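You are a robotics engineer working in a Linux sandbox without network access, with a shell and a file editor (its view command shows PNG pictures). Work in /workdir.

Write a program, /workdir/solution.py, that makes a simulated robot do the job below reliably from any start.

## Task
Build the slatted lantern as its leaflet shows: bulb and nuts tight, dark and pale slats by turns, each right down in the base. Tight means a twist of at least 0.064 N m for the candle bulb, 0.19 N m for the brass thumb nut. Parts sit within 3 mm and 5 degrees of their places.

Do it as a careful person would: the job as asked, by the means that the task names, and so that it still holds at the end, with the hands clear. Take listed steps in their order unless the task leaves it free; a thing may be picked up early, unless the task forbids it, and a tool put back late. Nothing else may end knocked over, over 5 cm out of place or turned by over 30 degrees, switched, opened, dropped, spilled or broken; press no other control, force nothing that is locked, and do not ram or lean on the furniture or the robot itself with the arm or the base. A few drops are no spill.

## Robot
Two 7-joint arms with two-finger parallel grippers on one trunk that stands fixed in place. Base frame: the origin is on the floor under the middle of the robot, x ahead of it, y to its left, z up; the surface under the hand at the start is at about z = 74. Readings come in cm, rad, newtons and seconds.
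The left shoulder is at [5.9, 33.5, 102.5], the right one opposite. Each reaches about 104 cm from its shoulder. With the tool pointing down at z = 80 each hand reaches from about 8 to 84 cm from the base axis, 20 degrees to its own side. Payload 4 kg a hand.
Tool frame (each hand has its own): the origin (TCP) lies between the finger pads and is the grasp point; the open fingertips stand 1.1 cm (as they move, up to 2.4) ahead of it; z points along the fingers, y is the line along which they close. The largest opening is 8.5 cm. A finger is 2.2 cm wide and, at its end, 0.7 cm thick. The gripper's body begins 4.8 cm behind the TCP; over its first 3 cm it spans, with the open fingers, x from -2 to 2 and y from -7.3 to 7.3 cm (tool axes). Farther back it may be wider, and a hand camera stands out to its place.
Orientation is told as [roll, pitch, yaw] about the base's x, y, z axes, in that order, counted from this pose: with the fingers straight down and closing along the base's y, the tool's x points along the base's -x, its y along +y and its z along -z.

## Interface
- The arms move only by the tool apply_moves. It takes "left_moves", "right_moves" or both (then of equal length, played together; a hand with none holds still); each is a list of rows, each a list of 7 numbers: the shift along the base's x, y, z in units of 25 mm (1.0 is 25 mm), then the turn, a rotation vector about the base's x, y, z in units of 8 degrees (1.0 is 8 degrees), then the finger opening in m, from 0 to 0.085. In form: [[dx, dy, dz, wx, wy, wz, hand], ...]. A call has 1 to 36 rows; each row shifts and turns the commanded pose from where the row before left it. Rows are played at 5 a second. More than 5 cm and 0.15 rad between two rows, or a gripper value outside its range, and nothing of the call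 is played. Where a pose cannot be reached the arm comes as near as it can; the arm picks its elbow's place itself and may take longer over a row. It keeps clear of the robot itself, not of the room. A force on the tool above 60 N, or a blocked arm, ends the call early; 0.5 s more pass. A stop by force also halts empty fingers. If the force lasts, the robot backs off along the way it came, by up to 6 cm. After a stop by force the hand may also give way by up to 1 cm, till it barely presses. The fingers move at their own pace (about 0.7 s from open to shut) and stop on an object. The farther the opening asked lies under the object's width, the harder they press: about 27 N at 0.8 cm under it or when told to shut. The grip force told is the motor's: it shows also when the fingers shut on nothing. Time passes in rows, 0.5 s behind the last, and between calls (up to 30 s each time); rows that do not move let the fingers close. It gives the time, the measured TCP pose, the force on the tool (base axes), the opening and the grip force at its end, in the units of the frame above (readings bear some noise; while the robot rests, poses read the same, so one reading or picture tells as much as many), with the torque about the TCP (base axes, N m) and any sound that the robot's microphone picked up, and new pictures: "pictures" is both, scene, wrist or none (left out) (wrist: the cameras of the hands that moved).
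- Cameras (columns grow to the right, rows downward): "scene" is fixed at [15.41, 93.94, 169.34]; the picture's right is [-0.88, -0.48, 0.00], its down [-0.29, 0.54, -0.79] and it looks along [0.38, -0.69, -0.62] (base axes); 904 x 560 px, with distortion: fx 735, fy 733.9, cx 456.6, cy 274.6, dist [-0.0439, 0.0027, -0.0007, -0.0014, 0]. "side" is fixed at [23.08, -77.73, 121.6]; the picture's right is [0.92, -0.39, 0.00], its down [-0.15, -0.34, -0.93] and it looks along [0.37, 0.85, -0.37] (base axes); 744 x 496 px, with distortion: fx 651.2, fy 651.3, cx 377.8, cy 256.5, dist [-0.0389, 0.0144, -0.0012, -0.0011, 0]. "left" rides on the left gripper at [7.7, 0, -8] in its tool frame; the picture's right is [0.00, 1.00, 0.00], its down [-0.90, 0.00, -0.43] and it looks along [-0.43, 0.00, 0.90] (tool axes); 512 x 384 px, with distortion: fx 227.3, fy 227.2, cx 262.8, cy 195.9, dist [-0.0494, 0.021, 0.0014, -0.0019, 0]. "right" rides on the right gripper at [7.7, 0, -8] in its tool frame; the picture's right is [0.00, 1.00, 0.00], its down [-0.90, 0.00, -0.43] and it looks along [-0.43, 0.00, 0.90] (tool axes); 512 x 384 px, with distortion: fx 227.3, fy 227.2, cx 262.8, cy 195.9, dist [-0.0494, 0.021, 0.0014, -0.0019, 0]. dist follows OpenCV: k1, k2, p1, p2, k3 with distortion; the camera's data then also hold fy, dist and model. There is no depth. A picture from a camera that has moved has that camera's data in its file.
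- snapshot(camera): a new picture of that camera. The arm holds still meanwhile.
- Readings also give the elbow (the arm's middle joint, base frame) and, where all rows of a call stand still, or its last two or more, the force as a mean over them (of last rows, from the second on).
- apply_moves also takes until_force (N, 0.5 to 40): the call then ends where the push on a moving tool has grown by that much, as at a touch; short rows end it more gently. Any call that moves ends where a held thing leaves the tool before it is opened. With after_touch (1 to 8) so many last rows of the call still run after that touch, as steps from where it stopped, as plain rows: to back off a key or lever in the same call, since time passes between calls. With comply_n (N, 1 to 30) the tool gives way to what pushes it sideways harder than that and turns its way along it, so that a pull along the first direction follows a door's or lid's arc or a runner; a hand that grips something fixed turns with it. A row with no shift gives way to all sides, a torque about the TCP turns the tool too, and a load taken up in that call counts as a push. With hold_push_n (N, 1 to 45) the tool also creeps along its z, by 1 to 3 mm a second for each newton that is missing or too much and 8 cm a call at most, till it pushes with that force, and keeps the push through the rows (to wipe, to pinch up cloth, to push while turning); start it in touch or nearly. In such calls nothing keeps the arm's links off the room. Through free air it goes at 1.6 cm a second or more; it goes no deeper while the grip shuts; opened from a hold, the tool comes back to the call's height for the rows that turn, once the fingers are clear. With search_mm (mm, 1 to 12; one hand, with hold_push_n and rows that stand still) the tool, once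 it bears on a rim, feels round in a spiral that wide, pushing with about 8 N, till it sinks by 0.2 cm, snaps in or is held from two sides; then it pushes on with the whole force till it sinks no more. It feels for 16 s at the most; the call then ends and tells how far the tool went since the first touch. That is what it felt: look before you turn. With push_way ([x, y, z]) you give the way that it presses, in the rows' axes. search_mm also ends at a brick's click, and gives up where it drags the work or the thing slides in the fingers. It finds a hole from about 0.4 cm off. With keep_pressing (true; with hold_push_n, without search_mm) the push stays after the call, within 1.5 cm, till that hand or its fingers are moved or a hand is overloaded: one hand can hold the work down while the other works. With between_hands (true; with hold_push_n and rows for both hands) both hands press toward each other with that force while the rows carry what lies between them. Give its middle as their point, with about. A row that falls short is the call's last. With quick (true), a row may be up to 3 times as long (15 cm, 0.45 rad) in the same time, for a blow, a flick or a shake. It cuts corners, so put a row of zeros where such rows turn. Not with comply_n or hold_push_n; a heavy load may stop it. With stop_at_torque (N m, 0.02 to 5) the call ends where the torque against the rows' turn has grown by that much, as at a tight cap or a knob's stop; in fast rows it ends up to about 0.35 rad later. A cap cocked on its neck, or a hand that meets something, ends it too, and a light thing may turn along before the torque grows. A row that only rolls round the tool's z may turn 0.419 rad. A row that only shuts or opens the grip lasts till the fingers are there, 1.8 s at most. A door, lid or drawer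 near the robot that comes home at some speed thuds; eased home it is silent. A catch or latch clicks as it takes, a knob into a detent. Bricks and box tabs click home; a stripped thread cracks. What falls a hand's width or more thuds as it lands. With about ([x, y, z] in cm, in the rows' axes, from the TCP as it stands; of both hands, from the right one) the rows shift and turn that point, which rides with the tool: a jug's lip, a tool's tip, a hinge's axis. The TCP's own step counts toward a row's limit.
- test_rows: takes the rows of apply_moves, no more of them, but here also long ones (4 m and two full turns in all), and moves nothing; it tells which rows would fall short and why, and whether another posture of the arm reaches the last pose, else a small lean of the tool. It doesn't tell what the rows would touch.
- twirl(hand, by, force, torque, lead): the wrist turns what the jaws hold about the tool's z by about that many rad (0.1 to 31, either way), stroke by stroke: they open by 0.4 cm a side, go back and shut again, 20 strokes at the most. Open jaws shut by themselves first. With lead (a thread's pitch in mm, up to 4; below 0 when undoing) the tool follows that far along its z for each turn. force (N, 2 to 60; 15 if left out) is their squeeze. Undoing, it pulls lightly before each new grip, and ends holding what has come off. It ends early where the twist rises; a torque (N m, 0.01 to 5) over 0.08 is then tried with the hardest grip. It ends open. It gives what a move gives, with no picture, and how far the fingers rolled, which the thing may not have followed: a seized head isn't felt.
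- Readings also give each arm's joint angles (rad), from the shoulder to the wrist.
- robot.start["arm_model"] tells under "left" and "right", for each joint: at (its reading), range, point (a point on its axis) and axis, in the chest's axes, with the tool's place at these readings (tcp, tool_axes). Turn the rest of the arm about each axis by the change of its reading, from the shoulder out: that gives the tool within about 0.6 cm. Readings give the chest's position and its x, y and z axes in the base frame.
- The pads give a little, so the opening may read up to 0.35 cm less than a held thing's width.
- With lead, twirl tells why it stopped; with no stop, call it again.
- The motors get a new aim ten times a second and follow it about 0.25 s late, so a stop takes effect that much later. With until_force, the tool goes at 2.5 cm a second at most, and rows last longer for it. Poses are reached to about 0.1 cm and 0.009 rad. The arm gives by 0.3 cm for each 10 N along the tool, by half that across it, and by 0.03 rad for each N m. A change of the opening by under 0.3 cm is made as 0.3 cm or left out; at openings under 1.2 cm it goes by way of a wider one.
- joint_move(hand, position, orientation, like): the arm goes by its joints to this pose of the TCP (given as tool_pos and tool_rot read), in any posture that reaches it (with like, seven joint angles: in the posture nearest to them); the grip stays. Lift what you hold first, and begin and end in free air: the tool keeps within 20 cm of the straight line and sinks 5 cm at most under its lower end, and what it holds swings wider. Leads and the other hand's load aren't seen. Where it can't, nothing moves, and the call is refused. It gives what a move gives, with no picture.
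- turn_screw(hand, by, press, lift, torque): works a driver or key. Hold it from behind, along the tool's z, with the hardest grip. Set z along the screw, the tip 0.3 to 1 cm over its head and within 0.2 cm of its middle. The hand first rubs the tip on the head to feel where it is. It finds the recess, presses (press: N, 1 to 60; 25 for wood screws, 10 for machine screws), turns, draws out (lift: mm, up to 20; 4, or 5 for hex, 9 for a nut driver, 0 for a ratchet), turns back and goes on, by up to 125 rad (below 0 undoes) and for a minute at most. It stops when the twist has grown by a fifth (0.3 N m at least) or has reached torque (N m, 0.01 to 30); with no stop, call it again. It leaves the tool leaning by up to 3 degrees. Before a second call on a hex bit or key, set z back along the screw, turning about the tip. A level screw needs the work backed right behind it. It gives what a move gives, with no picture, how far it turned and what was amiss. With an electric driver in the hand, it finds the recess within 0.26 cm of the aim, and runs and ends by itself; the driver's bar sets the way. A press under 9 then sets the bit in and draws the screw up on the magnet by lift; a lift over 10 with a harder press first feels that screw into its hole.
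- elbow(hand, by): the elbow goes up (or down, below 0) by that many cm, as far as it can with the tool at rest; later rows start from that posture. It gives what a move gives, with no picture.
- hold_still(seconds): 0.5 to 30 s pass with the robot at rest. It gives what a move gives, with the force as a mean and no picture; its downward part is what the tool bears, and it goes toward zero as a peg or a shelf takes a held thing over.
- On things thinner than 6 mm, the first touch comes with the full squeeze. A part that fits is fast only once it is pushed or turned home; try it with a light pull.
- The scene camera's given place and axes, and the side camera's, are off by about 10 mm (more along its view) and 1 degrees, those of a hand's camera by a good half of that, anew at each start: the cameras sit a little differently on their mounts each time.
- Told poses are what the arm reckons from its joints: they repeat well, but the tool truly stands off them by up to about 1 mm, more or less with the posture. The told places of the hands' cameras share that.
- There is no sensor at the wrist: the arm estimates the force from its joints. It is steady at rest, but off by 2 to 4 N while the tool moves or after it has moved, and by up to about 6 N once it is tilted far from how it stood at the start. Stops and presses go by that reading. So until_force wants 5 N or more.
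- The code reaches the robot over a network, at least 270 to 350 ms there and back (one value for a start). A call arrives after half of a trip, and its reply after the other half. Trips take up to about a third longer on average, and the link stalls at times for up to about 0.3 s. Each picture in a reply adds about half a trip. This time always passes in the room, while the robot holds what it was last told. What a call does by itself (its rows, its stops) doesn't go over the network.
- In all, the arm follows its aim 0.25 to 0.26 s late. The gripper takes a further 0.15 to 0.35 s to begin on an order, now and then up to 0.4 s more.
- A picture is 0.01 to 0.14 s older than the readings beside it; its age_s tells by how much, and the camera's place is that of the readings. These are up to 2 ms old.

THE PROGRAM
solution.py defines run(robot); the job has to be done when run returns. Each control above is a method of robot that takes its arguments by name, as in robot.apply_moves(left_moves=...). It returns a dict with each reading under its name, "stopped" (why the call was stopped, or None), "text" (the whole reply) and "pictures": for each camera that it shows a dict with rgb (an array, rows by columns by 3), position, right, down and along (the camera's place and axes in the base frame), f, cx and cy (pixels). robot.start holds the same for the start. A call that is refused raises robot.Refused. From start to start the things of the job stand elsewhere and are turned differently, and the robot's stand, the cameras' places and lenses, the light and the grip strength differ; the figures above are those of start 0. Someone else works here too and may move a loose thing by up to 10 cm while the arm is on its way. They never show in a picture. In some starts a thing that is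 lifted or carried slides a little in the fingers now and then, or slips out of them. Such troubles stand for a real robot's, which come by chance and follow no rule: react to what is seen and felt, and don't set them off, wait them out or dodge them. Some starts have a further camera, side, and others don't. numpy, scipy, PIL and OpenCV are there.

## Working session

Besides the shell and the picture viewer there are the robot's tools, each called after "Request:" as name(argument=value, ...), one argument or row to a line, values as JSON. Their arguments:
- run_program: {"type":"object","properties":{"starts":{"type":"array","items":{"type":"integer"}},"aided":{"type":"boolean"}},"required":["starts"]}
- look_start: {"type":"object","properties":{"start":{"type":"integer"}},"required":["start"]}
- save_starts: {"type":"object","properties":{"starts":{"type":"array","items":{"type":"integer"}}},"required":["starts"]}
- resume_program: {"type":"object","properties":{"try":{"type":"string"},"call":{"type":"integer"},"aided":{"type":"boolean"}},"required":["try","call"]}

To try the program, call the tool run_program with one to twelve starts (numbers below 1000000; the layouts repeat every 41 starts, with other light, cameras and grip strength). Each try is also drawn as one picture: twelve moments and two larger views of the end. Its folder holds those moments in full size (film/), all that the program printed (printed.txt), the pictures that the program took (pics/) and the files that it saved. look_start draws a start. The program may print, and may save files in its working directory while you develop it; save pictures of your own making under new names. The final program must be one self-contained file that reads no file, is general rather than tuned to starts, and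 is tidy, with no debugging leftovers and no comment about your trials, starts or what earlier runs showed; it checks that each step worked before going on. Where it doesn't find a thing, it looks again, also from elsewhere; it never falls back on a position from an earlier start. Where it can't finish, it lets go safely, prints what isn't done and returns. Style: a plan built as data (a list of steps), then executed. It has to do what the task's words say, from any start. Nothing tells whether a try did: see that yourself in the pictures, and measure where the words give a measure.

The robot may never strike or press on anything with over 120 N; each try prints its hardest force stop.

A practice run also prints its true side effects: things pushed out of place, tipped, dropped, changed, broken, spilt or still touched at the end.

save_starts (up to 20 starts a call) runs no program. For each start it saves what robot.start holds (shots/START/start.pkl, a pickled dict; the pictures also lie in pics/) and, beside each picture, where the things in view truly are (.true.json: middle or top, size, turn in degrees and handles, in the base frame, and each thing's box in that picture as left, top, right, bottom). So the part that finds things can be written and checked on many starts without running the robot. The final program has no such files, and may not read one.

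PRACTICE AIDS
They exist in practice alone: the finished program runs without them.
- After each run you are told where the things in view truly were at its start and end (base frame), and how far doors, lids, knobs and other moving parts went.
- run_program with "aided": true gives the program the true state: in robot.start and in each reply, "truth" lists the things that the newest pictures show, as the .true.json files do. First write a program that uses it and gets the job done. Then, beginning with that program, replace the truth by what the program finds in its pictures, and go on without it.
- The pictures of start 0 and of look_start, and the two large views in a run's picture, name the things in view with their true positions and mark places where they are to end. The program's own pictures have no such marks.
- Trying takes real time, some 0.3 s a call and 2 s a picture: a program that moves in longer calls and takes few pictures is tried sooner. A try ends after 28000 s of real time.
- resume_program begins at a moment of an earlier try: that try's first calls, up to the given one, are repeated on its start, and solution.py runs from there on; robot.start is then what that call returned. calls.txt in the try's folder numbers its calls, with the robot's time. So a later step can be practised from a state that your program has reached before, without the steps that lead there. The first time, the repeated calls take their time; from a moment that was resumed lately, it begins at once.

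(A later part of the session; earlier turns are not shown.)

```bash
cd /workdir/dev; cat src/i_run.py src/d_plan.py
```

```text
# ----------------------------------------------------------------------------------------------
# The plan, in the leaflet's order, and its execution
# ----------------------------------------------------------------------------------------------

ATTEMPTS = 4


@dataclass
class Step:
    title: str
    action: callable
    seat: Seat = None


def find_parts(cell, _):
    if cell.bench is None:
        cell.survey()
    missing = [kind.name for kind, count in KIT.items() if len(cell.bench.all(kind)) < count]
    if missing and cell.surveys < 2:
        raise Trouble(f"not found: {', '.join(missing)}")


def clear_hands(cell, _):
    for arm in cell.arms:
        cell.park(arm)


def make_plan():
    corners = {"far left": (1, 1), "far right": (1, -1), "near left": (-1, 1), "near right": (-1, -1)}
    sides = {"far": QUARTERS[0], "left": QUARTERS[1], "right": QUARTERS[3], "near": QUARTERS[2]}
    socket = Seat(BULB, pose(2.0 * Z), 1.6)
    nuts = {name: Seat(NUT, pose((*PITCH * np.array(way), FRAME_TOP + NUT_TRAVEL)), 0.85) for name, way in corners.items()}
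    plan = [Step("find the parts", find_parts),
            Step("collar over the socket", mount, Seat(COLLAR, pose(), 3.6)),
            Step("bulb into the socket", mount, socket),
            Step("screw the bulb tight", screw_bulb, socket),
            Step("shade into the collar", mount, Seat(SHADE, pose(0.25 * Z), 10.2, COLLAR))]
    plan += [Step(f"sleeve onto the {name} rod", mount, Seat(SLEEVE, pose((*PITCH * np.array(way), 0)), ROD_TIP + 0.5))
             for name, way in corners.items()]
    plan += [Step("frame onto the rods", mount, Seat(FRAME, pose(FRAME_FOOT * Z), 2.4))]
    for name, seat in nuts.items():
        plan += [Step(f"nut onto the {name} rod", mount, seat), Step(f"screw the {name} nut tight", screw_nut, seat)]
    plan += [Step(f"{kind.name} into the {name} side", mount, Seat(kind, pose(axes=axes) @ pose((PITCH, y, -1.5), QUARTERS[1]), 16.1, FRAME))
             for kind, y in ((DARK_SLAT, -1.9), (PALE_SLAT, 1.9)) for name, axes in sides.items()]
    return plan + [Step("hands clear", clear_hands)]


def recover(cell):
    """Gets the hands into free air after a step went wrong, and takes stock anew."""
    for arm in cell.arms if cell.bench else ():
        if arm.held and arm.grips_something(arm.held.width):
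            arm.go(column(arm, arm.tool, 2.0, rise_needed(arm.tool, cell.bench.ceiling(), arm.held))[1:])
        else:
            withdraw(cell, arm)
    if cell.carrier():
        cell.park(cell.other(cell.carrier()))
    else:
        cell.survey()


def carry_out(cell, step):
    """Tries a step a few times; tells whether it worked."""
    for attempt in range(ATTEMPTS):
        try:
            if attempt:
                recover(cell)
            step.action(cell, step.seat)
            return True
        except (Trouble, cell.robot.Refused) as trouble:
            print(f"{step.title}: {trouble}")
    return False


def put_away(cell, _):
    """Sets down what a hand still holds."""
    arm = cell.carrier()
    if arm:
        opening = arm.held.width + RELEASE_PLAY
        for stop in stopovers(cell.bench, arm.held.part):
            if best_column(arm, cell.bench, arm.held, stop.goal(cell.bench), stop.gate, opening)[1] is not None:
                return set_down(cell, arm, stop)
        raise Trouble(f"there is no place to set the {arm.held.part.kind.name} down")


def run(robot):
    cell, plan = Cell(robot), make_plan()
    for number, step in enumerate(plan):
        if not carry_out(cell, step):
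            if cell.bench:
                carry_out(cell, Step("let go", put_away))
                carry_out(cell, plan[-1])
            print("Not done:", "; ".join(left.title for left in plan[number:]))
            return
    print("The lantern is built.")


# ----------------------------------------------------------------------------------------------
# Choosing grips and ways
# ----------------------------------------------------------------------------------------------

RELEASE_PLAY = 0.9                          # how much wider the fingers open to let a part go


def grip_pose(kind, hold, lean):
    """The tool's pose in a part's frame; the fingers stay clear of what the part stands on."""
    height, depth, width = hold
    axes = facing(0, lean)
    tip = height * Z + depth * axes[:, 2]
    if hold is kind.holds[0] and kind is not FRAME:
        tip[2] = max(tip[2], 0.17 + 1.1 * abs(math.sin(lean)))
    return pose(tip - fingertip(width) * axes[:, 2], axes)


def grips(kind, makeshift=False):
    """The ways to hold a kind of part: a cost, the tool's pose in the part's frame and the width."""
    leans = sorted(range(-135, 136, 15), key=abs) if makeshift else kind.leans
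    for rank, hold in enumerate(kind.holds if makeshift else kind.holds[:kind.usual]):
        for lean, side in product(np.array(leans) * DEG, (-5.75, 5.75) if kind is FRAME else (0,)):
            cost = 0.3 * rank if makeshift else 0.6 * rank + 0.5 * abs(lean) + 0.6 * (lean < 0)
            yield cost, shifted(grip_pose(kind, hold, lean), side * Y), hold[2]


def spins(kind, place):
    """The poses in which a part is the same as at a place; one of them has its y axis level."""
    if kind.spins > 4:
        axis = place[:3, 2]
        side = unit(np.cross(Z, axis)) if abs(axis[2]) < math.cos(3 * DEG) else unit(np.cross(axis, X))
        place = pose(place[:3, 3], np.column_stack([np.cross(side, axis), side, axis]))
    return [place @ pose(axes=turn(2 * math.pi * k / kind.spins * Z)) for k in range(kind.spins)]


def twin(kind, place, like):
    """Of the poses in which a part is the same as at a place, the one that is turned most like another."""
    if kind.spins > 4:
        return pose(place[:3, 3], turn_between(like[:3, 2], place[:3, 2]) @ like[:3, :3])
    return min(spins(kind, place), key=lambda p: gap_between(p, like)[1])


def room_along(path, opening, solids, held=None, cap=1.5):
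    """The least room that the hand, and what it holds, has along a path."""
    points, margins = hand_skin(round(opening, 1))
    if held is not None:
        load = carry(held.offset, held.part.kind.skin())
        points, margins = np.vstack([points, load]), np.concatenate([margins, np.full(len(load), 0.1)])
    least = cap
    for first in range(0, len(path), 4):
        least = min(least, clearance(np.array([carry(p, points) for p in path[first:first + 4]]), margins, solids, cap))
        if least < -0.5:
            break
    return least


def room_between(arm, tools, other, other_tool):
    """The least room between one arm at some poses and the other at one."""
    points = np.vstack([carry(other_tool, hand_skin(WIDEST)[0][::2]), other.forearm(other_tool).skin(4)])
    return clearance(points, 0.5, [solid for tool in tools for solid in arm.solids(tool)], 4)


def rise_needed(tool, ceiling, held=None):
    lowest = carry(tool, hand_skin(WIDEST / 2)[0])[:, 2].min()
    if held is not None:
        lowest = min(lowest, carry(tool @ held.offset, held.part.kind.skin())[:, 2].min())
    return max(ceiling - lowest, 0.0)


def column(arm, foot, straight, rise, step=2.0):
    """Poses from a pose upward: upright as far as straight, then leaning as the reach demands."""
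    rise = max(rise, straight)
    heights = np.unique(np.concatenate([np.linspace(0, straight, math.ceil(straight / step) + 1),
                                        np.linspace(straight, rise, math.ceil((rise - straight) / step) + 1)]))
    return [shifted(foot, h * Z) if h <= straight else arm.within_reach(shifted(foot, h * Z)) for h in heights]


def column_cost(arm, bench, foot, straight, opening, held, bound, leeway):
    """What it costs to come down onto a pose and to leave it again; infinite where it cannot be done."""
    if foot[2, 2] > -0.3:
        return math.inf
    strain = max(arm.strain(foot), arm.strain(shifted(foot, straight * Z)))
    cost = 1.5 * strain ** 2 + 0.1 * abs(arm.wrist_joints(foot)[1] - 2.0) + 0.08 * max(-arm.sign * foot[1, 3] - 5, 0)
    if strain > 1 + leeway or cost >= bound:
        return math.inf
    solids = bench.solids(held.part)
    if room_along([foot], opening, solids, cap=0.1) < -leeway:
        return math.inf
    underside = carry(foot @ held.offset, held.part.kind.skin())[:, 2].min()
    tall = [solid for solid in solids if solid.extent()[1][2] > underside + 0.4]
    path = column(arm, foot, straight, rise_needed(foot, bench.ceiling(), held))
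    cost += 0.3 * max(arm.strain(p) for p in path[::3]) ** 2 + gap_between(path[0], path[-1])[1]
    free = [p for p in path if p[2, 3] - foot[2, 3] > straight + 0.01]
    room = min(room_along(path, opening, tall), room_along(free, opening, tall, held))
    return math.inf if room < -leeway else cost + 0.6 * (1.5 - room) ** 2


def best_column(arm, bench, held, place, straight, opening, bound=math.inf, leeway=0.0):
    """The cost and the tool's pose of the cheapest way to have a held part at a place; no pose where there is none."""
    best = bound, None
    tools = [p @ inverse(held.offset) for p in spins(held.part.kind, place)]
    for tool in sorted((tool for tool in tools if tool[2, 2] < -0.3), key=arm.strain):
        cost = column_cost(arm, bench, tool, straight, opening, held, best[0], leeway)
        if cost < best[0]:
            best = cost, tool
    return best


@dataclass
class Transfer:
    """How a part gets from where it lies to a place."""
    arm: Arm
    held: Hold
    pick: np.ndarray
    opening: float
    cost: float


def draw_out(kind):
    """How far a part is lifted straight up from where it was kept."""
    return 3.6 if kind in (SLEEVE, *SLATS) else 2.2 if kind in (BULB, FRAME) else 0.8


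def best_transfer(arms, bench, parts, place, straight, makeshift=False):
    """The cheapest way to take one of the parts to a place, or None."""
    best, kind = None, parts[0].kind
    for arm, (cost, grip, width) in product(arms, list(grips(kind, makeshift))):
        bound = best.cost if best else math.inf
        holds = [Hold(part, inverse(grip), width) for part in parts]
        if not any((p @ grip)[2, 2] < -0.3 for part in parts for p in spins(kind, part.place)):
            continue
        more, put = best_column(arm, bench, holds[0], place, straight, width + RELEASE_PLAY, bound - cost)
        for held, (play, extra) in product(holds, ((1.8, 0.0), (0.7, 0.5))) if put is not None else ():
            spent, opening = cost + more + extra, min(width + play, WIDEST)
            last, pick = best_column(arm, bench, held, held.part.place, draw_out(kind), opening, bound - spent)
            if pick is not None:
                bound = spent + last
                best = Transfer(arm, held, pick, opening, bound)
    return best


def best_stroke(arms, bench, nut):
    """The arm, and its poses from the first to the last, that turn a nut clockwise the farthest in one grip."""
    best = None, []
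    solids, width = bench.solids(nut), NUT.holds[0][2]
    for lean, arm in product((0, 10, 15, 20, 25, 30, -15, -20, -25, -30), arms):
        grip = grip_pose(NUT, NUT.holds[0], lean * DEG)
        tools = [pose(nut.place[:3, 3], turn(-15 * k * DEG * Z)) @ grip for k in range(24)]
        rolls = [arm.wrist_joints(tool)[1] for tool in tools]
        easy = [arm.strain(tool) < 0.95 and roll < 3.0 for tool, roll in zip(tools, rolls)]
        if sum(easy) > len(best[1]):
            free = [ok and room_along([tool], width + RELEASE_PLAY, solids, cap=0.1) >= 0 for ok, tool in zip(easy, tools)]
            for first in range(24):
                run = list(takewhile(lambda k: free[k] and (k == first or abs(rolls[k] - rolls[k - 1]) < 1),
                                     ((first + n) % 24 for n in range(24))))
                steps = (len(run) - 1) // 3 * 3
                if steps + 1 > max(len(best[1]), 1):
                    best = arm, [tools[k] for k in run[(len(run) - steps - 1) // 2:][:steps + 1]]
    return best


def openness(bench, points, *without):
    """How free some points on the mat are from its edges and from things, tall ones above all."""
    rooms = [solid.distance(points) - 0.1 * (solid.extent()[1][2] - bench.floor) for solid in bench.things(*without)]
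    return np.min(rooms + [(bench.mat.half - np.abs(carry(inverse(bench.mat.place), points)))[:, :2].min(1) - 1], 0)


def best_shove(arms, bench, part):
    """The arm and the path on which its shut fingers push a part into the open; no arm where there is none."""
    skin, axis = carry(part.place, part.kind.skin()), part.place[:3, 2] * (1, 1, 0)
    ways = [way for way in (turn(k * 15 * DEG * Z) @ X for k in range(24)) if length(np.cross(way, axis)) < 0.45]
    options, solids = [], bench.solids(part)
    for way, distance in product(ways, range(3, 14)):
        snug = clearance(np.array([skin + step * way for step in range(1, distance + 1)]), 0, bench.things(part), 0.1)
        gain = np.diff(openness(bench, part.middle() + np.outer((0, distance), way), part))[0]
        if snug > -0.5 and gain > 0.8:
            options.append((min(gain, 3) + 2 * snug - 0.1 * distance - length(np.cross(way, axis)), way, distance))
    for _, way, distance in sorted(options, key=lambda option: -option[0])[:25]:
        rear = skin[np.argmin(skin @ way)]
        best = 0.0, None, None
        for arm, yaw, lean in product(arms, range(0, 360, 30), (0, 12, 25)):
            axes = facing(yaw * DEG, lean * DEG)
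            start = pose((*(rear - 2.2 * way)[:2], max(rear[2] - 0.6, bench.floor + 0.7)) - fingertip(0) * axes[:, 2], axes)
            path = line(start, shifted(start, (distance + 1.3) * way), 0.3)
            if max(arm.strain(start), arm.strain(path[-1])) < 0.9 and room_along([start], 0, part.solids()) > 0.1:
                ends = [p for end in (start, path[-1]) for p in column(arm, end, 1.0, rise_needed(end, bench.ceiling()))]
                worth = room_along(path[::3] + ends, 0, solids) / (1 + abs(way @ axes[:, 0]) + max(-arm.sign * start[1, 3], 0) / 10)
                if worth > best[0]:
                    best = worth, arm, [start] + path
        if best[1]:
            return best[1:]
    return None, None


def route(arm, goal, bench, other):
    """A path from where the arm stands to a pose that keeps clear of the things and of the other arm, or None."""
    start, best, opening = arm.tool, (0.0, None), max(arm.grip, arm.opening)
    solids = bench.solids(arm.held and arm.held.part)

    def raised(p, extra):
        return arm.within_reach(shifted(p, rise_needed(p, bench.ceiling() + extra, arm.held) * Z))

    def drawn_in(p):
        return arm.within_reach(shifted(p, (arm.shoulder + (42, 0, 0) - p[:3, 3]) * (1, 0.5, 0)))

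    def room(path):
        apart = room_between(arm, path[::3], other, other.tool)
        return min(room_along(path, opening, solids, arm.held), room_along(path, opening, other.solids(), arm.held, 3) / 2, apart / 2)

    high, back = (raised(start, 3), raised(goal, 3)), arm.within_reach(start @ pose(-7 * Z))
    aside = [arm.within_reach(shifted(p, 12 * arm.sign * Y)) for p in high]
    enough = min(1.2, room([start]), room([goal])) - 0.05
    for stops in ([], [raised(start, 0), raised(goal, 0)], high, [aside[0], aside[1], high[1]], [aside[0], aside[1]],
                  [high[0], drawn_in(high[0]), drawn_in(high[1]), high[1]], [raised(start, 9), raised(goal, 9)],
                  [back, drawn_in(high[0]), drawn_in(high[1]), high[1]], [drawn_in(start), drawn_in(high[0]), drawn_in(high[1]), high[1]]):
        stops = [start, *(stop for stop in stops if max(gap_between(stop, start)) > 1e-4), goal]
        legs = [arm.sweep(a, b) for a, b in zip(stops, stops[1:]) if max(gap_between(a, b)) > 1e-4]
        if any(leg is None for leg in legs):
            continue
        path = [p for leg in legs for p in leg] or [goal]
        if min(arm.stretch(p) for p in path) < NEAR_REACH - 1:
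            continue
        least = room([p for a, b in zip([start] + path, path) for p in line(a, b, 1.6, 0.1)])
        if least >= enough:
            return path
        if least > best[0]:
            best = least, path
    return best[1]


def best_lookout(arm, bench, worker, tools, held):
    """The pose from which the idle hand best sees a part that the other holds at some poses."""
    kind, solids = held.part.kind, bench.solids(held.part)
    places = [tool @ held.offset for tool in (tools[0], tools[-1])]
    target = np.mean([carry(place, (0, 0, 0.3 * kind.height)) for place in places], 0)
    scenes = [(carry(place, kind.core()), worker.solids(tool, held.width) + bench.things(held.part))
              for place, tool in zip(places, (tools[0], tools[-1]))]

    def worth(tool):
        eye, along = (tool @ CAMERA_MOUNT)[:3, [3, 2]].T
        sight = unit(target - eye)
        if arm.strain(tool) > 0.9 or angle_between(sight, along) > 22 * DEG or length(target - eye) > 34:
            return 0.0
        shares = [1 - np.any([solid.blocks(eye, points, -0.1) for solid in screens], 0).mean() for points, screens in scenes]
        return (0.1 + 0.3 * shares[0] + 0.6 * shares[1]) * (0.4 + min(abs(sight @ tools[0][:3, 1]), 0.7)) * (2 - length(target - eye) / 60)

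    options = [(1.25 * worth(arm.tool), arm.tool)]
    for yaw, lean, distance in product(range(0, 360, 15), (20, 35), (24, 30)):
        camera = pose(axes=facing(yaw * DEG, lean * DEG)) @ CAMERA_MOUNT
        tool = pose(target - distance * camera[:3, 2], camera[:3, :3]) @ inverse(CAMERA_MOUNT)
        options.append((worth(tool) * (1 - 0.15 * arm.strain(tool) - 0.02 * abs(arm.wrist_joints(tool)[1] - arm.joints[6])), tool))
    for value, tool in sorted(options, key=lambda option: -option[0]):
        if value > 0 and room_along([tool], WIDEST, solids) > 1.2 and room_between(worker, tools[::3] + tools[-1:], arm, tool) > 2.5:
            return tool
    return None
```

```bash
cd /workdir/dev; cat src/e_view.py src/f_find.py
```

```text
# ----------------------------------------------------------------------------------------------
# Pictures, and fitting the known shapes to their edges
# ----------------------------------------------------------------------------------------------

FIXED = (1e-3,) * 3 + (1e-5,) * 3
TONE_MIX = np.array([[0.33, 0.34, 0.33], [0.9, -0.9, 0], [0.45, 0.45, -0.9]], np.float32)
SHADE_MIX = np.array([[0.33, 0.34, 0.33], [1, 0, -1], [-0.5, 1, -0.5]], np.float32)


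class View:
    """A picture, the pose of its camera, and the solids that stood in front of it."""

    def __init__(self, picture, lens_error=np.eye(4), screens=()):
        self.rgb, self.screens = np.ascontiguousarray(picture["rgb"]), list(screens)
        self.focal = np.array([picture["f"], picture.get("fy", picture["f"])], float)
        self.centre = np.array([picture["cx"], picture["cy"]], float)
        self.distortion = np.array(picture.get("dist", np.zeros(5)), float)
        axes = np.column_stack([picture["right"], picture["down"], picture["along"]])
        self.told = pose(picture["position"], Rotation.from_matrix(axes).as_matrix())
        self.place = self.told @ lens_error
        self.size = np.array(self.rgb.shape[1::-1])
        self.tones = cv2.GaussianBlur(self.rgb.astype(np.float32) @ TONE_MIX.T, (0, 0), 0.6)
        across, down = (cv2.Sobel(self.tones, -1, *order) / 8 for order in ((1, 0), (0, 1)))
        energy = (across ** 2 + down ** 2).sum(2)
        self.grain = 1.0 + math.sqrt(np.percentile(energy, 40))
        lean = np.dstack([(across ** 2 - down ** 2).sum(2), 2 * (across * down).sum(2)])
        self.edges = cv2.GaussianBlur(lean / (energy + (2.5 * self.grain) ** 2)[..., None], (0, 0), 0.7)
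        self.white = np.full(3, 150.0)

    @property
    def eye(self):
        return self.place[:3, 3]

    def project(self, points):
        local = (points - self.eye) @ self.place[:3, :3]
        depth = np.maximum(local[..., 2], 1e-3)
        x, y = np.clip(local[..., 0] / depth, -2, 2), np.clip(local[..., 1] / depth, -2, 2)
        k1, k2, p1, p2, k3 = self.distortion
        r2 = x * x + y * y
        scale = 1 + r2 * (k1 + r2 * (k2 + r2 * k3)) * (r2 < 3) + 2 * (p1 * y + p2 * x)
        return np.stack([x * scale + p2 * r2, y * scale + p1 * r2], -1) * self.focal + self.centre

    def rays(self, pixels):
        flat = cv2.undistortPoints(((pixels - self.centre) / self.focal).reshape(-1, 1, 2), np.eye(3), self.distortion)
        return unit(np.column_stack([flat[:, 0], np.ones(len(flat))]) @ self.place[:3, :3].T)

    def sees(self, points, solids=(), screened=True):
        pixels = self.project(points)
        seen = ((pixels > 4) & (pixels < self.size - 5)).all(1)
        if not seen.any():
            return seen
        ways = unit(points - self.eye)
        middle = unit(ways[seen].mean(0))
        spread = math.acos(min((ways[seen] @ middle).min(), 1))
        for solid in [*self.screens, *solids] if screened else solids:
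            to_solid = solid.place[:3, 3] - self.eye
            far, size = length(to_solid), length(solid.half)
            if far < size or math.acos(np.clip(to_solid @ middle / far, -1, 1)) < spread + math.asin(size / far):
                seen &= ~solid.blocks(self.eye, points)
        return seen

    @cached_property
    def clear(self):
        """1 where the picture is not taken up by the robot itself, else 0."""
        columns, rows = np.meshgrid(*(np.arange(2, n, 4.0) - 0.5 for n in self.size))
        points = self.eye + 100 * self.rays(np.dstack([columns, rows]))
        hidden = np.any([solid.blocks(self.eye, points, -0.15) for solid in self.screens] + [points[:, 0] * 0], 0)
        return cv2.resize(1 - hidden.reshape(rows.shape).astype(np.float32), tuple(self.size))

    @lru_cache(200)
    def likeness(self, colour):
        """How well each pixel agrees with a colour, beside whether it counts."""
        shades = np.log((cv2.GaussianBlur(self.rgb.astype(np.float32), (0, 0), 0.8) + 8) / (self.white + 8)) @ SHADE_MIX.T
        low, high = np.transpose(colour)
        outside = np.maximum(np.maximum(low - shades, shades - high), 0) / (0.12, 0.035, 0.008)
        return np.dstack([np.exp(-(outside ** 2).sum(2)) * self.clear, self.clear]).astype(np.float32)


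def sample(image, pixels):
    """An image's values at some pixels."""
    flat = pixels.reshape(-1, 2).astype(np.float32)
    table = np.resize(flat, (len(flat) // 1000 + 1, 1000, 2))
    values = cv2.remap(image, table, None, cv2.INTER_LINEAR, borderMode=cv2.BORDER_CONSTANT)
    return values.reshape(-1, *image.shape[2:])[:len(flat)].reshape(*pixels.shape[:-1], *image.shape[2:])


class Trace:
    """The edges of a thing that a view ought to show, as points in the thing's frame."""

    def __init__(self, kind, place, view, solids, pixels_apart=3.0):
        self.view = view
        eye = carry(inverse(place), view.eye)
        spacing = pixels_apart * length(eye - kind.height / 2 * Z) / view.focal[0]
        pieces = []
        for piece in [*kind.solids, *kind.holes]:
            points, along, inward, contour = piece.outline(eye, spacing)
            hole = piece.half[2] == 0
            keep = contour if hole else np.ones(len(points), bool)
            for other in kind.solids:
                if other is not piece:
                    keep = keep & ~other.blocks(eye, points) & (hole | (other.distance(points) > 0.01))
            foreshortened = np.linalg.norm(np.cross(along, unit(points - eye)), axis=1)
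            darker = contour & (kind.colour in (BLACK, DARK) or hole and kind is not COLLAR)
            pieces.append(np.column_stack([points, along, inward, np.where(contour, 1, 0.3) * foreshortened, darker])[keep])
        pieces = np.vstack(pieces)
        self.whole = pieces[:, 9].sum()
        pieces = pieces[view.sees(carry(place, pieces[:, :3]), solids, kind is not FINGERS)]
        self.points, self.along, self.inward = pieces[:, :3], pieces[:, 3:6], pieces[:, 6:9]
        self.weight, self.darker = pieces[:, 9], pieces[:, 10] > 0

    def laid(self, place):
        """The edge points in the room and in the picture, and the edges' outward normals in the picture."""
        points = carry(place, self.points)
        pixels, ahead, inside = self.view.project(points + 0.01 * np.stack([0 * points, self.along, self.inward]) @ place[:3, :3].T)
        normals = unit(ahead - pixels)[:, ::-1] * (1, -1)
        return points, pixels, normals * np.where(((inside - pixels) * normals).sum(1) > 0, -1, 1)[:, None]

    def match(self, pixels, normals, reach):
        """How far the nearest fitting edge lies along each normal, and how sure that is."""
        steps = np.arange(-reach - 1, reach + 1.01, 0.5)
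        beside = normals[:, None, None, ::-1] * (1, -1) * np.array([-1.2, 0, 1.2])[:, None]
        tones = sample(self.view.tones, pixels[:, None, None] + steps[:, None, None] * normals[:, None, None] + beside).mean(2)
        slope = tones[:, 2:] - tones[:, :-2]
        strength = np.linalg.norm(slope, axis=2) * np.where(self.darker[:, None] & (slope[..., 0] < 0), 0.25, 1)
        before, here, after = strength[:, :-2], strength[:, 1:-1], strength[:, 2:]
        appeal = np.sqrt(here) * ((here >= before) & (here > after)) * np.exp(-0.7 * (steps[2:-2] / reach) ** 2)
        pick = np.arange(len(pixels)), appeal.argmax(1)
        before, here, after = before[pick], here[pick], after[pick]
        offset = steps[2:-2][pick[1]] + 0.25 * np.clip((after - before) / np.maximum(2 * here - before - after, 1e-6), -1, 1)
        return offset, (appeal[pick] > 0) * here ** 4 / (here ** 4 + (2 * self.view.grain) ** 4)


def traces(kind, place, views, solids, pixels_apart=3.0):
    middle = carry(place, [kind.height / 2 * Z])
    near = [view for view in views if (np.abs(view.project(middle) - view.size / 2) < view.size * 0.9).all()]
    return [t for t in (Trace(kind, place, view, solids, pixels_apart) for view in near) if len(t.points) >= 4]


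def scan(kind, place, shifts, views, solids):
    """How well the pictures' edges agree with a thing at each of some shifts from a pose."""
    total, weight = np.zeros(len(shifts)), 6.0
    for trace in traces(kind, place, views, solids, 5.0):
        some = slice(None, None, len(trace.points) // 50 + 1)
        points, _, normals = (values[some] for values in trace.laid(place))
        wanted = np.column_stack([normals[:, 0] ** 2 - normals[:, 1] ** 2, 2 * normals[:, 0] * normals[:, 1]])
        found = sample(trace.view.edges, trace.view.project(points + shifts[:, None]))
        total += np.maximum((found * wanted).sum(2), -0.2) @ trace.weight[some]
        weight += trace.weight[some].sum()
    return total / weight


@dataclass(eq=False)
class Body:
    """A thing to be fitted. The slack is how far it may shift and turn in the pivot's frame."""
    kind: Kind
    place: np.ndarray
    views: list
    solids: list                            # what may hide it
    slack: tuple = FIXED
    pivot: np.ndarray = None
    agreement: float = 0.0                  # the share of the expected edges that is there
    seen: float = 0.0                       # how many whole outlines the pictures ought to show

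    def merit(self):
        share = colour_share(self.kind, self.place, self.views, self.solids)
        return self.agreement * min(1, self.seen + 0.4) * min(1, 0.2 + 2 * share)


def fit(bodies, rigs=(), reaches=(3, 2, 1.5, 1.5)):
    """Moves things, and the cameras of each rig alike, till the things' edges lie on the pictures'.

    A rig is a pair of views and their slack. Tells how each rig's cameras were moved, in their own frames."""
    found = [(n, trace) for n, body in enumerate(bodies) for trace in traces(body.kind, body.place, body.views, body.solids)]
    pivots = [pose(carry(b.place, b.kind.height / 2 * Z)) if b.pivot is None else b.pivot for b in bodies]
    prior = np.diag(1 / np.square(np.concatenate([b.slack for b in bodies] + [slack for _, slack in rigs])))
    change, moves = np.zeros(len(prior)), [np.eye(4)] * (len(bodies) + len(rigs))
    first = {thing: thing.place for thing in [*bodies, *(view for views, _ in rigs for view in views)]}

    def levers(frame, points, pull):
        pull = pull @ frame[:3, :3]
        return np.hstack([pull, np.cross(carry(inverse(frame), points), pull)])

    for reach in reaches if found else ():
        slopes, offsets, weights, owners = [], [], [], []
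        for n, trace in found:
            points, pixels, normals = trace.laid(bodies[n].place)
            offset, sure = trace.match(pixels, normals, reach)
            pull = ((trace.view.project(points + 0.01 * np.eye(3)[:, None]) - pixels) * normals).sum(2).T / 0.01
            slope = np.zeros((len(points), len(moves), 6))
            slope[:, n] = levers(shifted(pivots[n], pivots[n][:3, :3] @ moves[n][:3, 3]), points, pull)
            for m, (views, _) in enumerate(rigs, len(bodies)):
                slope[:, m] = -levers(trace.view.place, points, pull) * (trace.view in views)
            for column, values in zip((slopes, offsets, weights, owners),
                                      (slope.reshape(len(points), -1), offset, sure * trace.weight, np.full(len(points), n))):
                column.append(values)
        slopes, offsets, weights, owners = (np.concatenate(column) for column in (slopes, offsets, weights, owners))
        step = np.zeros(len(change))
        for scale in np.array([1, 0.6, 0.4, 0.35]) * reach:
            trust = weights / (1 + ((offsets - slopes @ step) / scale) ** 2) ** 2
            step = np.linalg.solve(slopes.T @ (slopes * trust[:, None]) + prior, slopes.T @ (trust * offsets) - prior @ change)
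        change = change + step
        moves = [pose(c[:3], turn(c[3:])) for c in change.reshape(-1, 6)]
        hits = weights * np.exp(-((offsets - slopes @ step) / 0.9) ** 2)
        for n, body in enumerate(bodies):
            body.place = pivots[n] @ moves[n] @ inverse(pivots[n]) @ first[body]
            body.agreement = hits[owners == n].sum() / (sum(t.weight.sum() for m, t in found if m == n) + 3)
            body.seen = sum(t.weight.sum() / t.whole for m, t in found if m == n)
        for (views, _), move in zip(rigs, moves[len(bodies):]):
            for view in views:
                view.place = first[view] @ move
    return moves[len(bodies):]


def refit(body, shifts, swings=((0, 0, 0),)):
    """Fits a thing that has most likely stayed, but may have moved by one of some shifts and swings in its pivot's frame."""
    pivot, rough = pose(carry(body.place, body.kind.height / 2 * Z)) if body.pivot is None else body.pivot, []
    shifts = shifts @ pivot[:3, :3].T
    for swing in swings:
        place = turned(body.place, pivot[:3, :3] @ swing, pivot[:3, 3])
        scores = scan(body.kind, place, shifts, body.views, body.solids)
        rough.append((scores.max(), shifted(place, shifts[scores.argmax()])))
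    rival = replace(body, place=max(rough, key=lambda item: item[0])[1])
    for each in body, rival:
        fit([each], reaches=(5, 3, 2, 1.5))
    return rival if rival.merit() > 1.05 * body.merit() + 0.02 else body


def grid(x, y, z, step):
    """Shifts up to a bound along each axis."""
    return np.array(list(product(*(np.arange(-bound, bound + step / 2, step) for bound in (x, y, z)))))


def colour_share(kind, place, views, solids):
    """The share of a thing's visible body that has its colour."""
    points = carry(place, kind.core())
    votes = sum(view.sees(points, solids) @ sample(view.likeness(kind.colour), view.project(points)) for view in views)
    return votes[0] / (votes[1] + 0.5)


def calibrate(views):
    """The error of a hand camera's mount that makes the features of its pictures meet in the room."""
    sift, features, pairs = cv2.SIFT_create(1500, contrastThreshold=0.02), [], []
    for view in views:
        grey = cv2.resize(cv2.cvtColor(view.rgb, cv2.COLOR_RGB2GRAY), None, fx=1.5, fy=1.5, interpolation=cv2.INTER_CUBIC)
        keys, looks = sift.detectAndCompute(grey, None)
        pixels = (np.array([key.pt for key in keys]).reshape(-1, 2) + 0.25) / 1.5 - 0.5
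        features.append((view.rays(pixels) @ view.place[:3, :3], looks))

    def misses(error, pairs):
        mount, result = pose(error[:3], turn(error[3:])), []
        for a, b, ways_a, ways_b in pairs:
            a, b = a.told @ mount, b.told @ mount
            plane = unit(np.cross(b[:3, 3] - a[:3, 3], ways_a @ a[:3, :3].T))
            result.append((plane * (ways_b @ b[:3, :3].T)).sum(1) * views[0].focal[0])
        return np.concatenate(result)

    for (a, (ways_a, looks_a)), (b, (ways_b, looks_b)) in combinations(zip(views, features), 2):
        matches = np.array([(m.queryIdx, m.trainIdx) for m, second in cv2.BFMatcher().knnMatch(looks_a, looks_b, k=2)
                            if m.distance < 0.75 * second.distance]).reshape(-1, 2)
        if len(matches) >= 8 and length(a.eye - b.eye) > 3:
            ways_a, ways_b = ways_a[matches[:, 0]], ways_b[matches[:, 1]]
            good = (np.linalg.norm(ways_a - ways_b, axis=1) > 0.02) & (np.abs(misses(np.zeros(6), [(a, b, ways_a, ways_b)])) < 12)
            pairs.append((a, b, ways_a[good], ways_b[good]))
    if sum(len(pair[2]) for pair in pairs) < 60:
        raise Trouble("the pictures have too little in common to calibrate a hand camera")
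    error, usual = np.zeros(6), np.array([0.6, 0.6, 0.6, 0.012, 0.012, 0.012])
    for scale in (2, 0.6, 0.3):
        error = least_squares(lambda e: np.append(misses(e, pairs), 0.15 * e / usual), error, loss="cauchy", f_scale=scale, x_scale=usual).x
    return pose(error[:3], turn(error[3:]))


# ----------------------------------------------------------------------------------------------
# Finding things: the pictures vote for a colour over the table, and the edges decide
# ----------------------------------------------------------------------------------------------

WORK_AREA = ((43.0, 90.0), (-60.0, 60.0))
POOR_MERIT, FAIR_MERIT, GOOD_MERIT = 0.25, 0.36, 0.55
SMALL_SLACK = (0.3, 0.3, 0.1, 0.02, 0.02, 0.03)


def mat_colour(views, floor):
    """The mat is the bluest thing on the table."""
    points = np.array(list(product(*(np.arange(*span) for span in WORK_AREA), [floor])))
    colours = np.vstack([sample(view.rgb, view.project(points))[view.sees(points)] for view in views]) + 1.0
    colours = colours[colours.sum(1) > np.percentile(colours.sum(1), 20)]
    warmth = colours[:, 0] / colours[:, 2]
    return np.median(colours[warmth < np.percentile(warmth, 30)], 0)


class Votes:
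    """The share of some views that show a colour, on level grids over an area."""

    def __init__(self, views, area=WORK_AREA, cell=0.4):
        self.views, self.cell = views, cell
        self.grid = np.stack(np.meshgrid(*(np.arange(*span, cell) for span in area), indexing="ij"), -1)

    @lru_cache(200)
    def layer(self, colour, level):
        points = np.dstack([self.grid, np.full(self.grid.shape[:2], level * self.cell)])
        votes = sum(sample(view.likeness(colour), view.project(points)) for view in self.views)
        return votes[..., 0] / (votes[..., 1] + 0.3)

    @lru_cache(200)
    def contrast(self, colour, level, size):
        """A layer without the bands of the table's edges."""
        layer = self.layer(colour, level)
        return layer - 0.9 * np.maximum(*(ndimage.gaussian_filter1d(layer, size / self.cell, axis) for axis in (0, 1)))

    def score(self, kind, place):
        """The vote for a thing that is moved from a pose near the origin to each point of the grid."""
        core = carry(place, kind.core())
        size = 2 + 2 * round(np.linalg.norm(core[:, :2], axis=1).max())
        steps = np.unique(np.round(core / self.cell).astype(int), axis=0)
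        pad, (rows, columns) = np.abs(steps[:, :2]).max(), self.grid.shape[:2]
        layers = {k: np.pad(self.contrast(kind.colour, k, size), pad, "edge") for k in set(steps[:, 2])}
        return sum(layers[k][pad + i:pad + i + rows, pad + j:pad + j + columns] for i, j, k in steps) / len(steps)


def resting_poses(kind, floor, tilts):
    """The poses in which a thing may rest on the floor with its middle over the origin."""
    for lean in tilts:
        axes = turn(lean * DEG * X)
        middle = axes @ kind.core().mean(0)
        skin = kind.skin() @ axes.T - middle
        period = 2 * math.pi / (kind.spins if lean % 180 == 0 else 1)
        count = 1 if period < 0.5 else math.ceil(period * np.linalg.norm(skin[:, :2], axis=1).max() / (0.8 if lean % 90 == 0 else 1.2))
        for yaw in np.arange(count) * period / count:
            yield pose((0, 0, floor - skin[:, 2].min()), turn(yaw * Z)) @ pose(-middle, axes)


def collides(part, others):
    """Whether a thing would share much of its room with one of some others."""
    def inside(a, b):
        if a.kind in SLATS and b.kind is RACK or length(a.middle() - b.middle()) > 18:
            return 0.0
        points = carry(a.place, a.kind.core())
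        return (np.min([solid.distance(points) for solid in b.solids()], 0) < 0).mean()
    return any(max(inside(part, other), inside(other, part)) > 0.2 for other in others)


def judge(kind, place, views, solids, slack=(0.5, 0.5, 0.5, 0.08, 0.08, 0.08), reaches=(3, 2, 1.5, 1.5)):
    """The part that grows out of fitting a kind of thing from a pose."""
    body = Body(kind, place, views, solids, slack)
    fit([body], reaches=reaches)
    return Part(kind, body.place, merit=body.merit())


def settle(kind, guesses, shifts, views, solids):
    """The fits that grow out of the most promising of some rough poses."""
    rough = []
    for place in guesses:
        scores = scan(kind, place, shifts, views, solids)
        rough.append((scores.max(), shifted(place, shifts[scores.argmax()])))
    rough.sort(key=lambda item: -item[0])
    return [judge(kind, place, views, solids) for score, place in rough[:5] if score > 0.7 * rough[0][0]]


def search(kind, tilts, votes, bench, others):
    """The best fits at the spots that look like a kind of thing, the most likely spot first."""
    solids = bench.things()
    places = list(resting_poses(kind, bench.floor, tilts))
    scores = np.array([np.maximum(*(votes.score(kind, shifted(place, z * Z)) for z in (-MAT_THICKNESS, kind.raised / 2)))
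                       for place in places])
    best = scores.max(0)

    def best_fit(guesses, spot, reach):
        on_mat = bench.mat is not None and bench.mat.distance(np.array([*spot[:2], bench.floor])) < 0.01
        heights = np.arange(-0.3 if on_mat else -MAT_THICKNESS - 0.2, kind.raised + 0.1, 0.3)
        shifts = np.array(list(product(*[np.arange(-reach, reach + 0.1, 0.25)] * 2, heights)))
        guesses = [place for place in guesses if not collides(Part(kind, place), others)]
        fits = [part for part in settle(kind, guesses, shifts, votes.views, solids) if not collides(part, others)]
        return max(fits, key=lambda part: part.merit, default=None)

    peaks = np.argwhere((best == ndimage.maximum_filter(best, 7)) & (best > 0.05))
    for i, j in sorted(peaks, key=lambda peak: -best[tuple(peak)])[:40]:
        near = np.s_[max(i - 2, 0):i + 3, max(j - 2, 0):j + 3]
        local = scores[(slice(None), *near)].reshape(len(places), -1)
        spots = votes.grid[near].reshape(-1, 2)[local.argmax(1)]
        order = [k for k in np.argsort(-local.max(1)) if local[k].max() > 0.6 * best[i, j]]
        most = 20 if kind is BULB else 8
        order = order[:most] + [k for k in order[most:] if abs(places[k][2, 2]) > 0.99][:2]
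        part = best_fit([shifted(places[k], (*spots[k], 0)) for k in order], votes.grid[i, j], 1.0)
        if part and len(tilts) > 2 and 0.2 < part.merit < 0.65:
            spot = carry(part.place, kind.core().mean(0)) * (1, 1, 0)
            again = best_fit([shifted(place, spot) for place in places], spot, 0.5)
            part = again if again and again.merit > part.merit else part
        if part:
            yield part


def distinct(parts, count, least=FAIR_MERIT):
    kept = []
    for part in sorted(parts, key=lambda part: -part.merit):
        if part.merit > least and len(kept) < count and not collides(part, kept):
            kept.append(part)
    return kept


def find(kind, count, votes, bench, hints=(), tilts=None):
    """Up to so many things of a kind that the bench does not know yet; the hints are tried first."""
    others = bench.parts + bench.fixtures
    parts = [judge(kind, place, votes.views, bench.things(), SMALL_SLACK)
             for place in hints if not collides(Part(kind, place), others)]
    if len(distinct(parts, count)) < count:
        tilts = tilts or kind.tilts
        for group in (tilts[:1], tilts[1:]) if len(tilts) == 2 else (tilts,):
            for part in islice(search(kind, group, votes, bench, others), 2 * count + 4):
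                parts.append(part)
                if sum(kept.merit > GOOD_MERIT for kept in distinct(parts, count)) == count:
                    break
            if len(distinct(parts, count)) == count:
                break
    return distinct(parts, count)


def find_mat(views, floor):
    votes = Votes(views, cell=0.25)
    labels, _ = ndimage.label(ndimage.binary_opening(votes.layer(MAT, floor / votes.cell) > 0.45, iterations=3))
    sizes = np.bincount(labels.ravel())
    sizes[0] = 0
    middle, size, angle = cv2.minAreaRect(votes.grid[sizes[labels] > 0.15 * sizes.max()].astype(np.float32))
    if abs(wrap(angle, 180)) > 45:
        size = size[::-1]
    return Solid("box", pose((*middle, floor - MAT_THICKNESS / 2), turn(wrap(angle, 90) * DEG * Z)), np.array([*size, MAT_THICKNESS]) / 2)


def upright(place, height):
    return pose((*place[:2, 3], height), turn(heading(place) * Z))


def map_bench(rigs):
    """Finds the base and the fixtures, and trims the mounts of the cameras that took each rig of views."""
    bench, views = Bench(), [view for rig in rigs for view in rig]
    votes = Votes(views)
    anchors = find(BASE, 1, votes, bench)
    if not anchors:
        raise Trouble("the base is not in sight")
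    bench.fixtures = anchors[:]
    anchors += find(FRAME, 1, votes, bench, tilts=(0,)) + find(SLEEVE, 4, votes, bench, tilts=(0,))
    bodies = [Body(part.kind, part.place, views, [s for other in anchors if other is not part for s in other.solids()],
                   (0.5, 0.5, 0.5, 0.02, 0.02, 0.02)) for part in anchors]
    bodies += [Body(FINGERS, view.told @ inverse(CAMERA_MOUNT), [view], []) for view in views]
    for reaches in (8, 5, 3, 2), (3, 2, 1.5):
        fit(bodies, [(rig, (0.5, 0.5, 0.5, 0.01, 0.01, 0.01)) for rig in rigs], reaches)
    place = bodies[0].place
    bench.lantern = pose(place[:3, 3], turn(wrap(heading(place), math.pi / 2) * Z))
    bench.floor = place[2, 3] - BASE_HEIGHT
    bench.mat = find_mat(views, bench.floor)
    bench.fixtures = [Part(BASE, bench.lantern)]
    (near, right, _), (far, left, _) = bench.mat.extent()
    bench.area = (near - 6, far + 0.5), (right - 4, left + 4)
    bench.surroundings = [box((near - 4.5, far + 30), (right - 3, left + 3), (0, bench.floor - MAT_THICKNESS)),
                          bar((far + 3.3, 0, bench.floor - 1.5), (far + 18.3, 0, bench.floor + 26), 1, 70)]
    votes = Votes(views, bench.area)
    bench.parts = [Part(body.kind, body.place) for body in bodies[1:len(anchors)]]
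    bench.surroundings += [solid.at(part.place) for part in bench.parts for solid in part.kind.stand]
    for kind in SLATS:
        bench.parts += find(kind, 4, votes, bench, tilts=(0,))
    racks = [upright(slat.place @ inverse(slot), bench.floor) for slat in bench.loose(*SLATS) for slot in RACK_SLOTS]
    bench.fixtures += find(RACK, 2, votes, bench, racks)
    bench.fixtures += find(HOLDER, 1, votes, bench)
    for fixture in bench.fixtures:
        fixture.seat = fixture.place
    slats = [Part(DARK_SLAT, rack.place @ slot) for rack in bench.all(RACK) for slot in RACK_SLOTS]
    bench.parts = bench.loose(FRAME, SLEEVE) + slats
    for slat in slats:
        slat.kind = max(SLATS, key=lambda kind: colour_share(kind, slat.place, views, bench.things(slat)))
    return bench


def take_stock(bench, views):
    """Checks that the loose parts are where they were, and looks for those that are not."""
    seen = [judge(part.kind, part.place, views, bench.things(part), SMALL_SLACK) for part in bench.loose(*KIT)]
    bench.parts = bench.fitted(*KIT)
    for kind, count in KIT.items():
        least = POOR_MERIT if kind in SLATS else GOOD_MERIT - 0.1
        bench.parts += distinct([part for part in seen if part.kind is kind], count - len(bench.all(kind)), least)
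    votes = Votes(views, bench.area)
    for kind, count in KIT.items():
        bench.parts += find(kind, count - len(bench.all(kind)), votes, bench)
    for part in bench.loose(COLLAR, NUT, SHADE):
        for level in bench.floor, bench.floor - MAT_THICKNESS:
            if tilt(part.place) < 8 * DEG and abs(part.place[2, 3] - level) < 0.35:
                part.place = pose((*part.middle()[:2], level))
```

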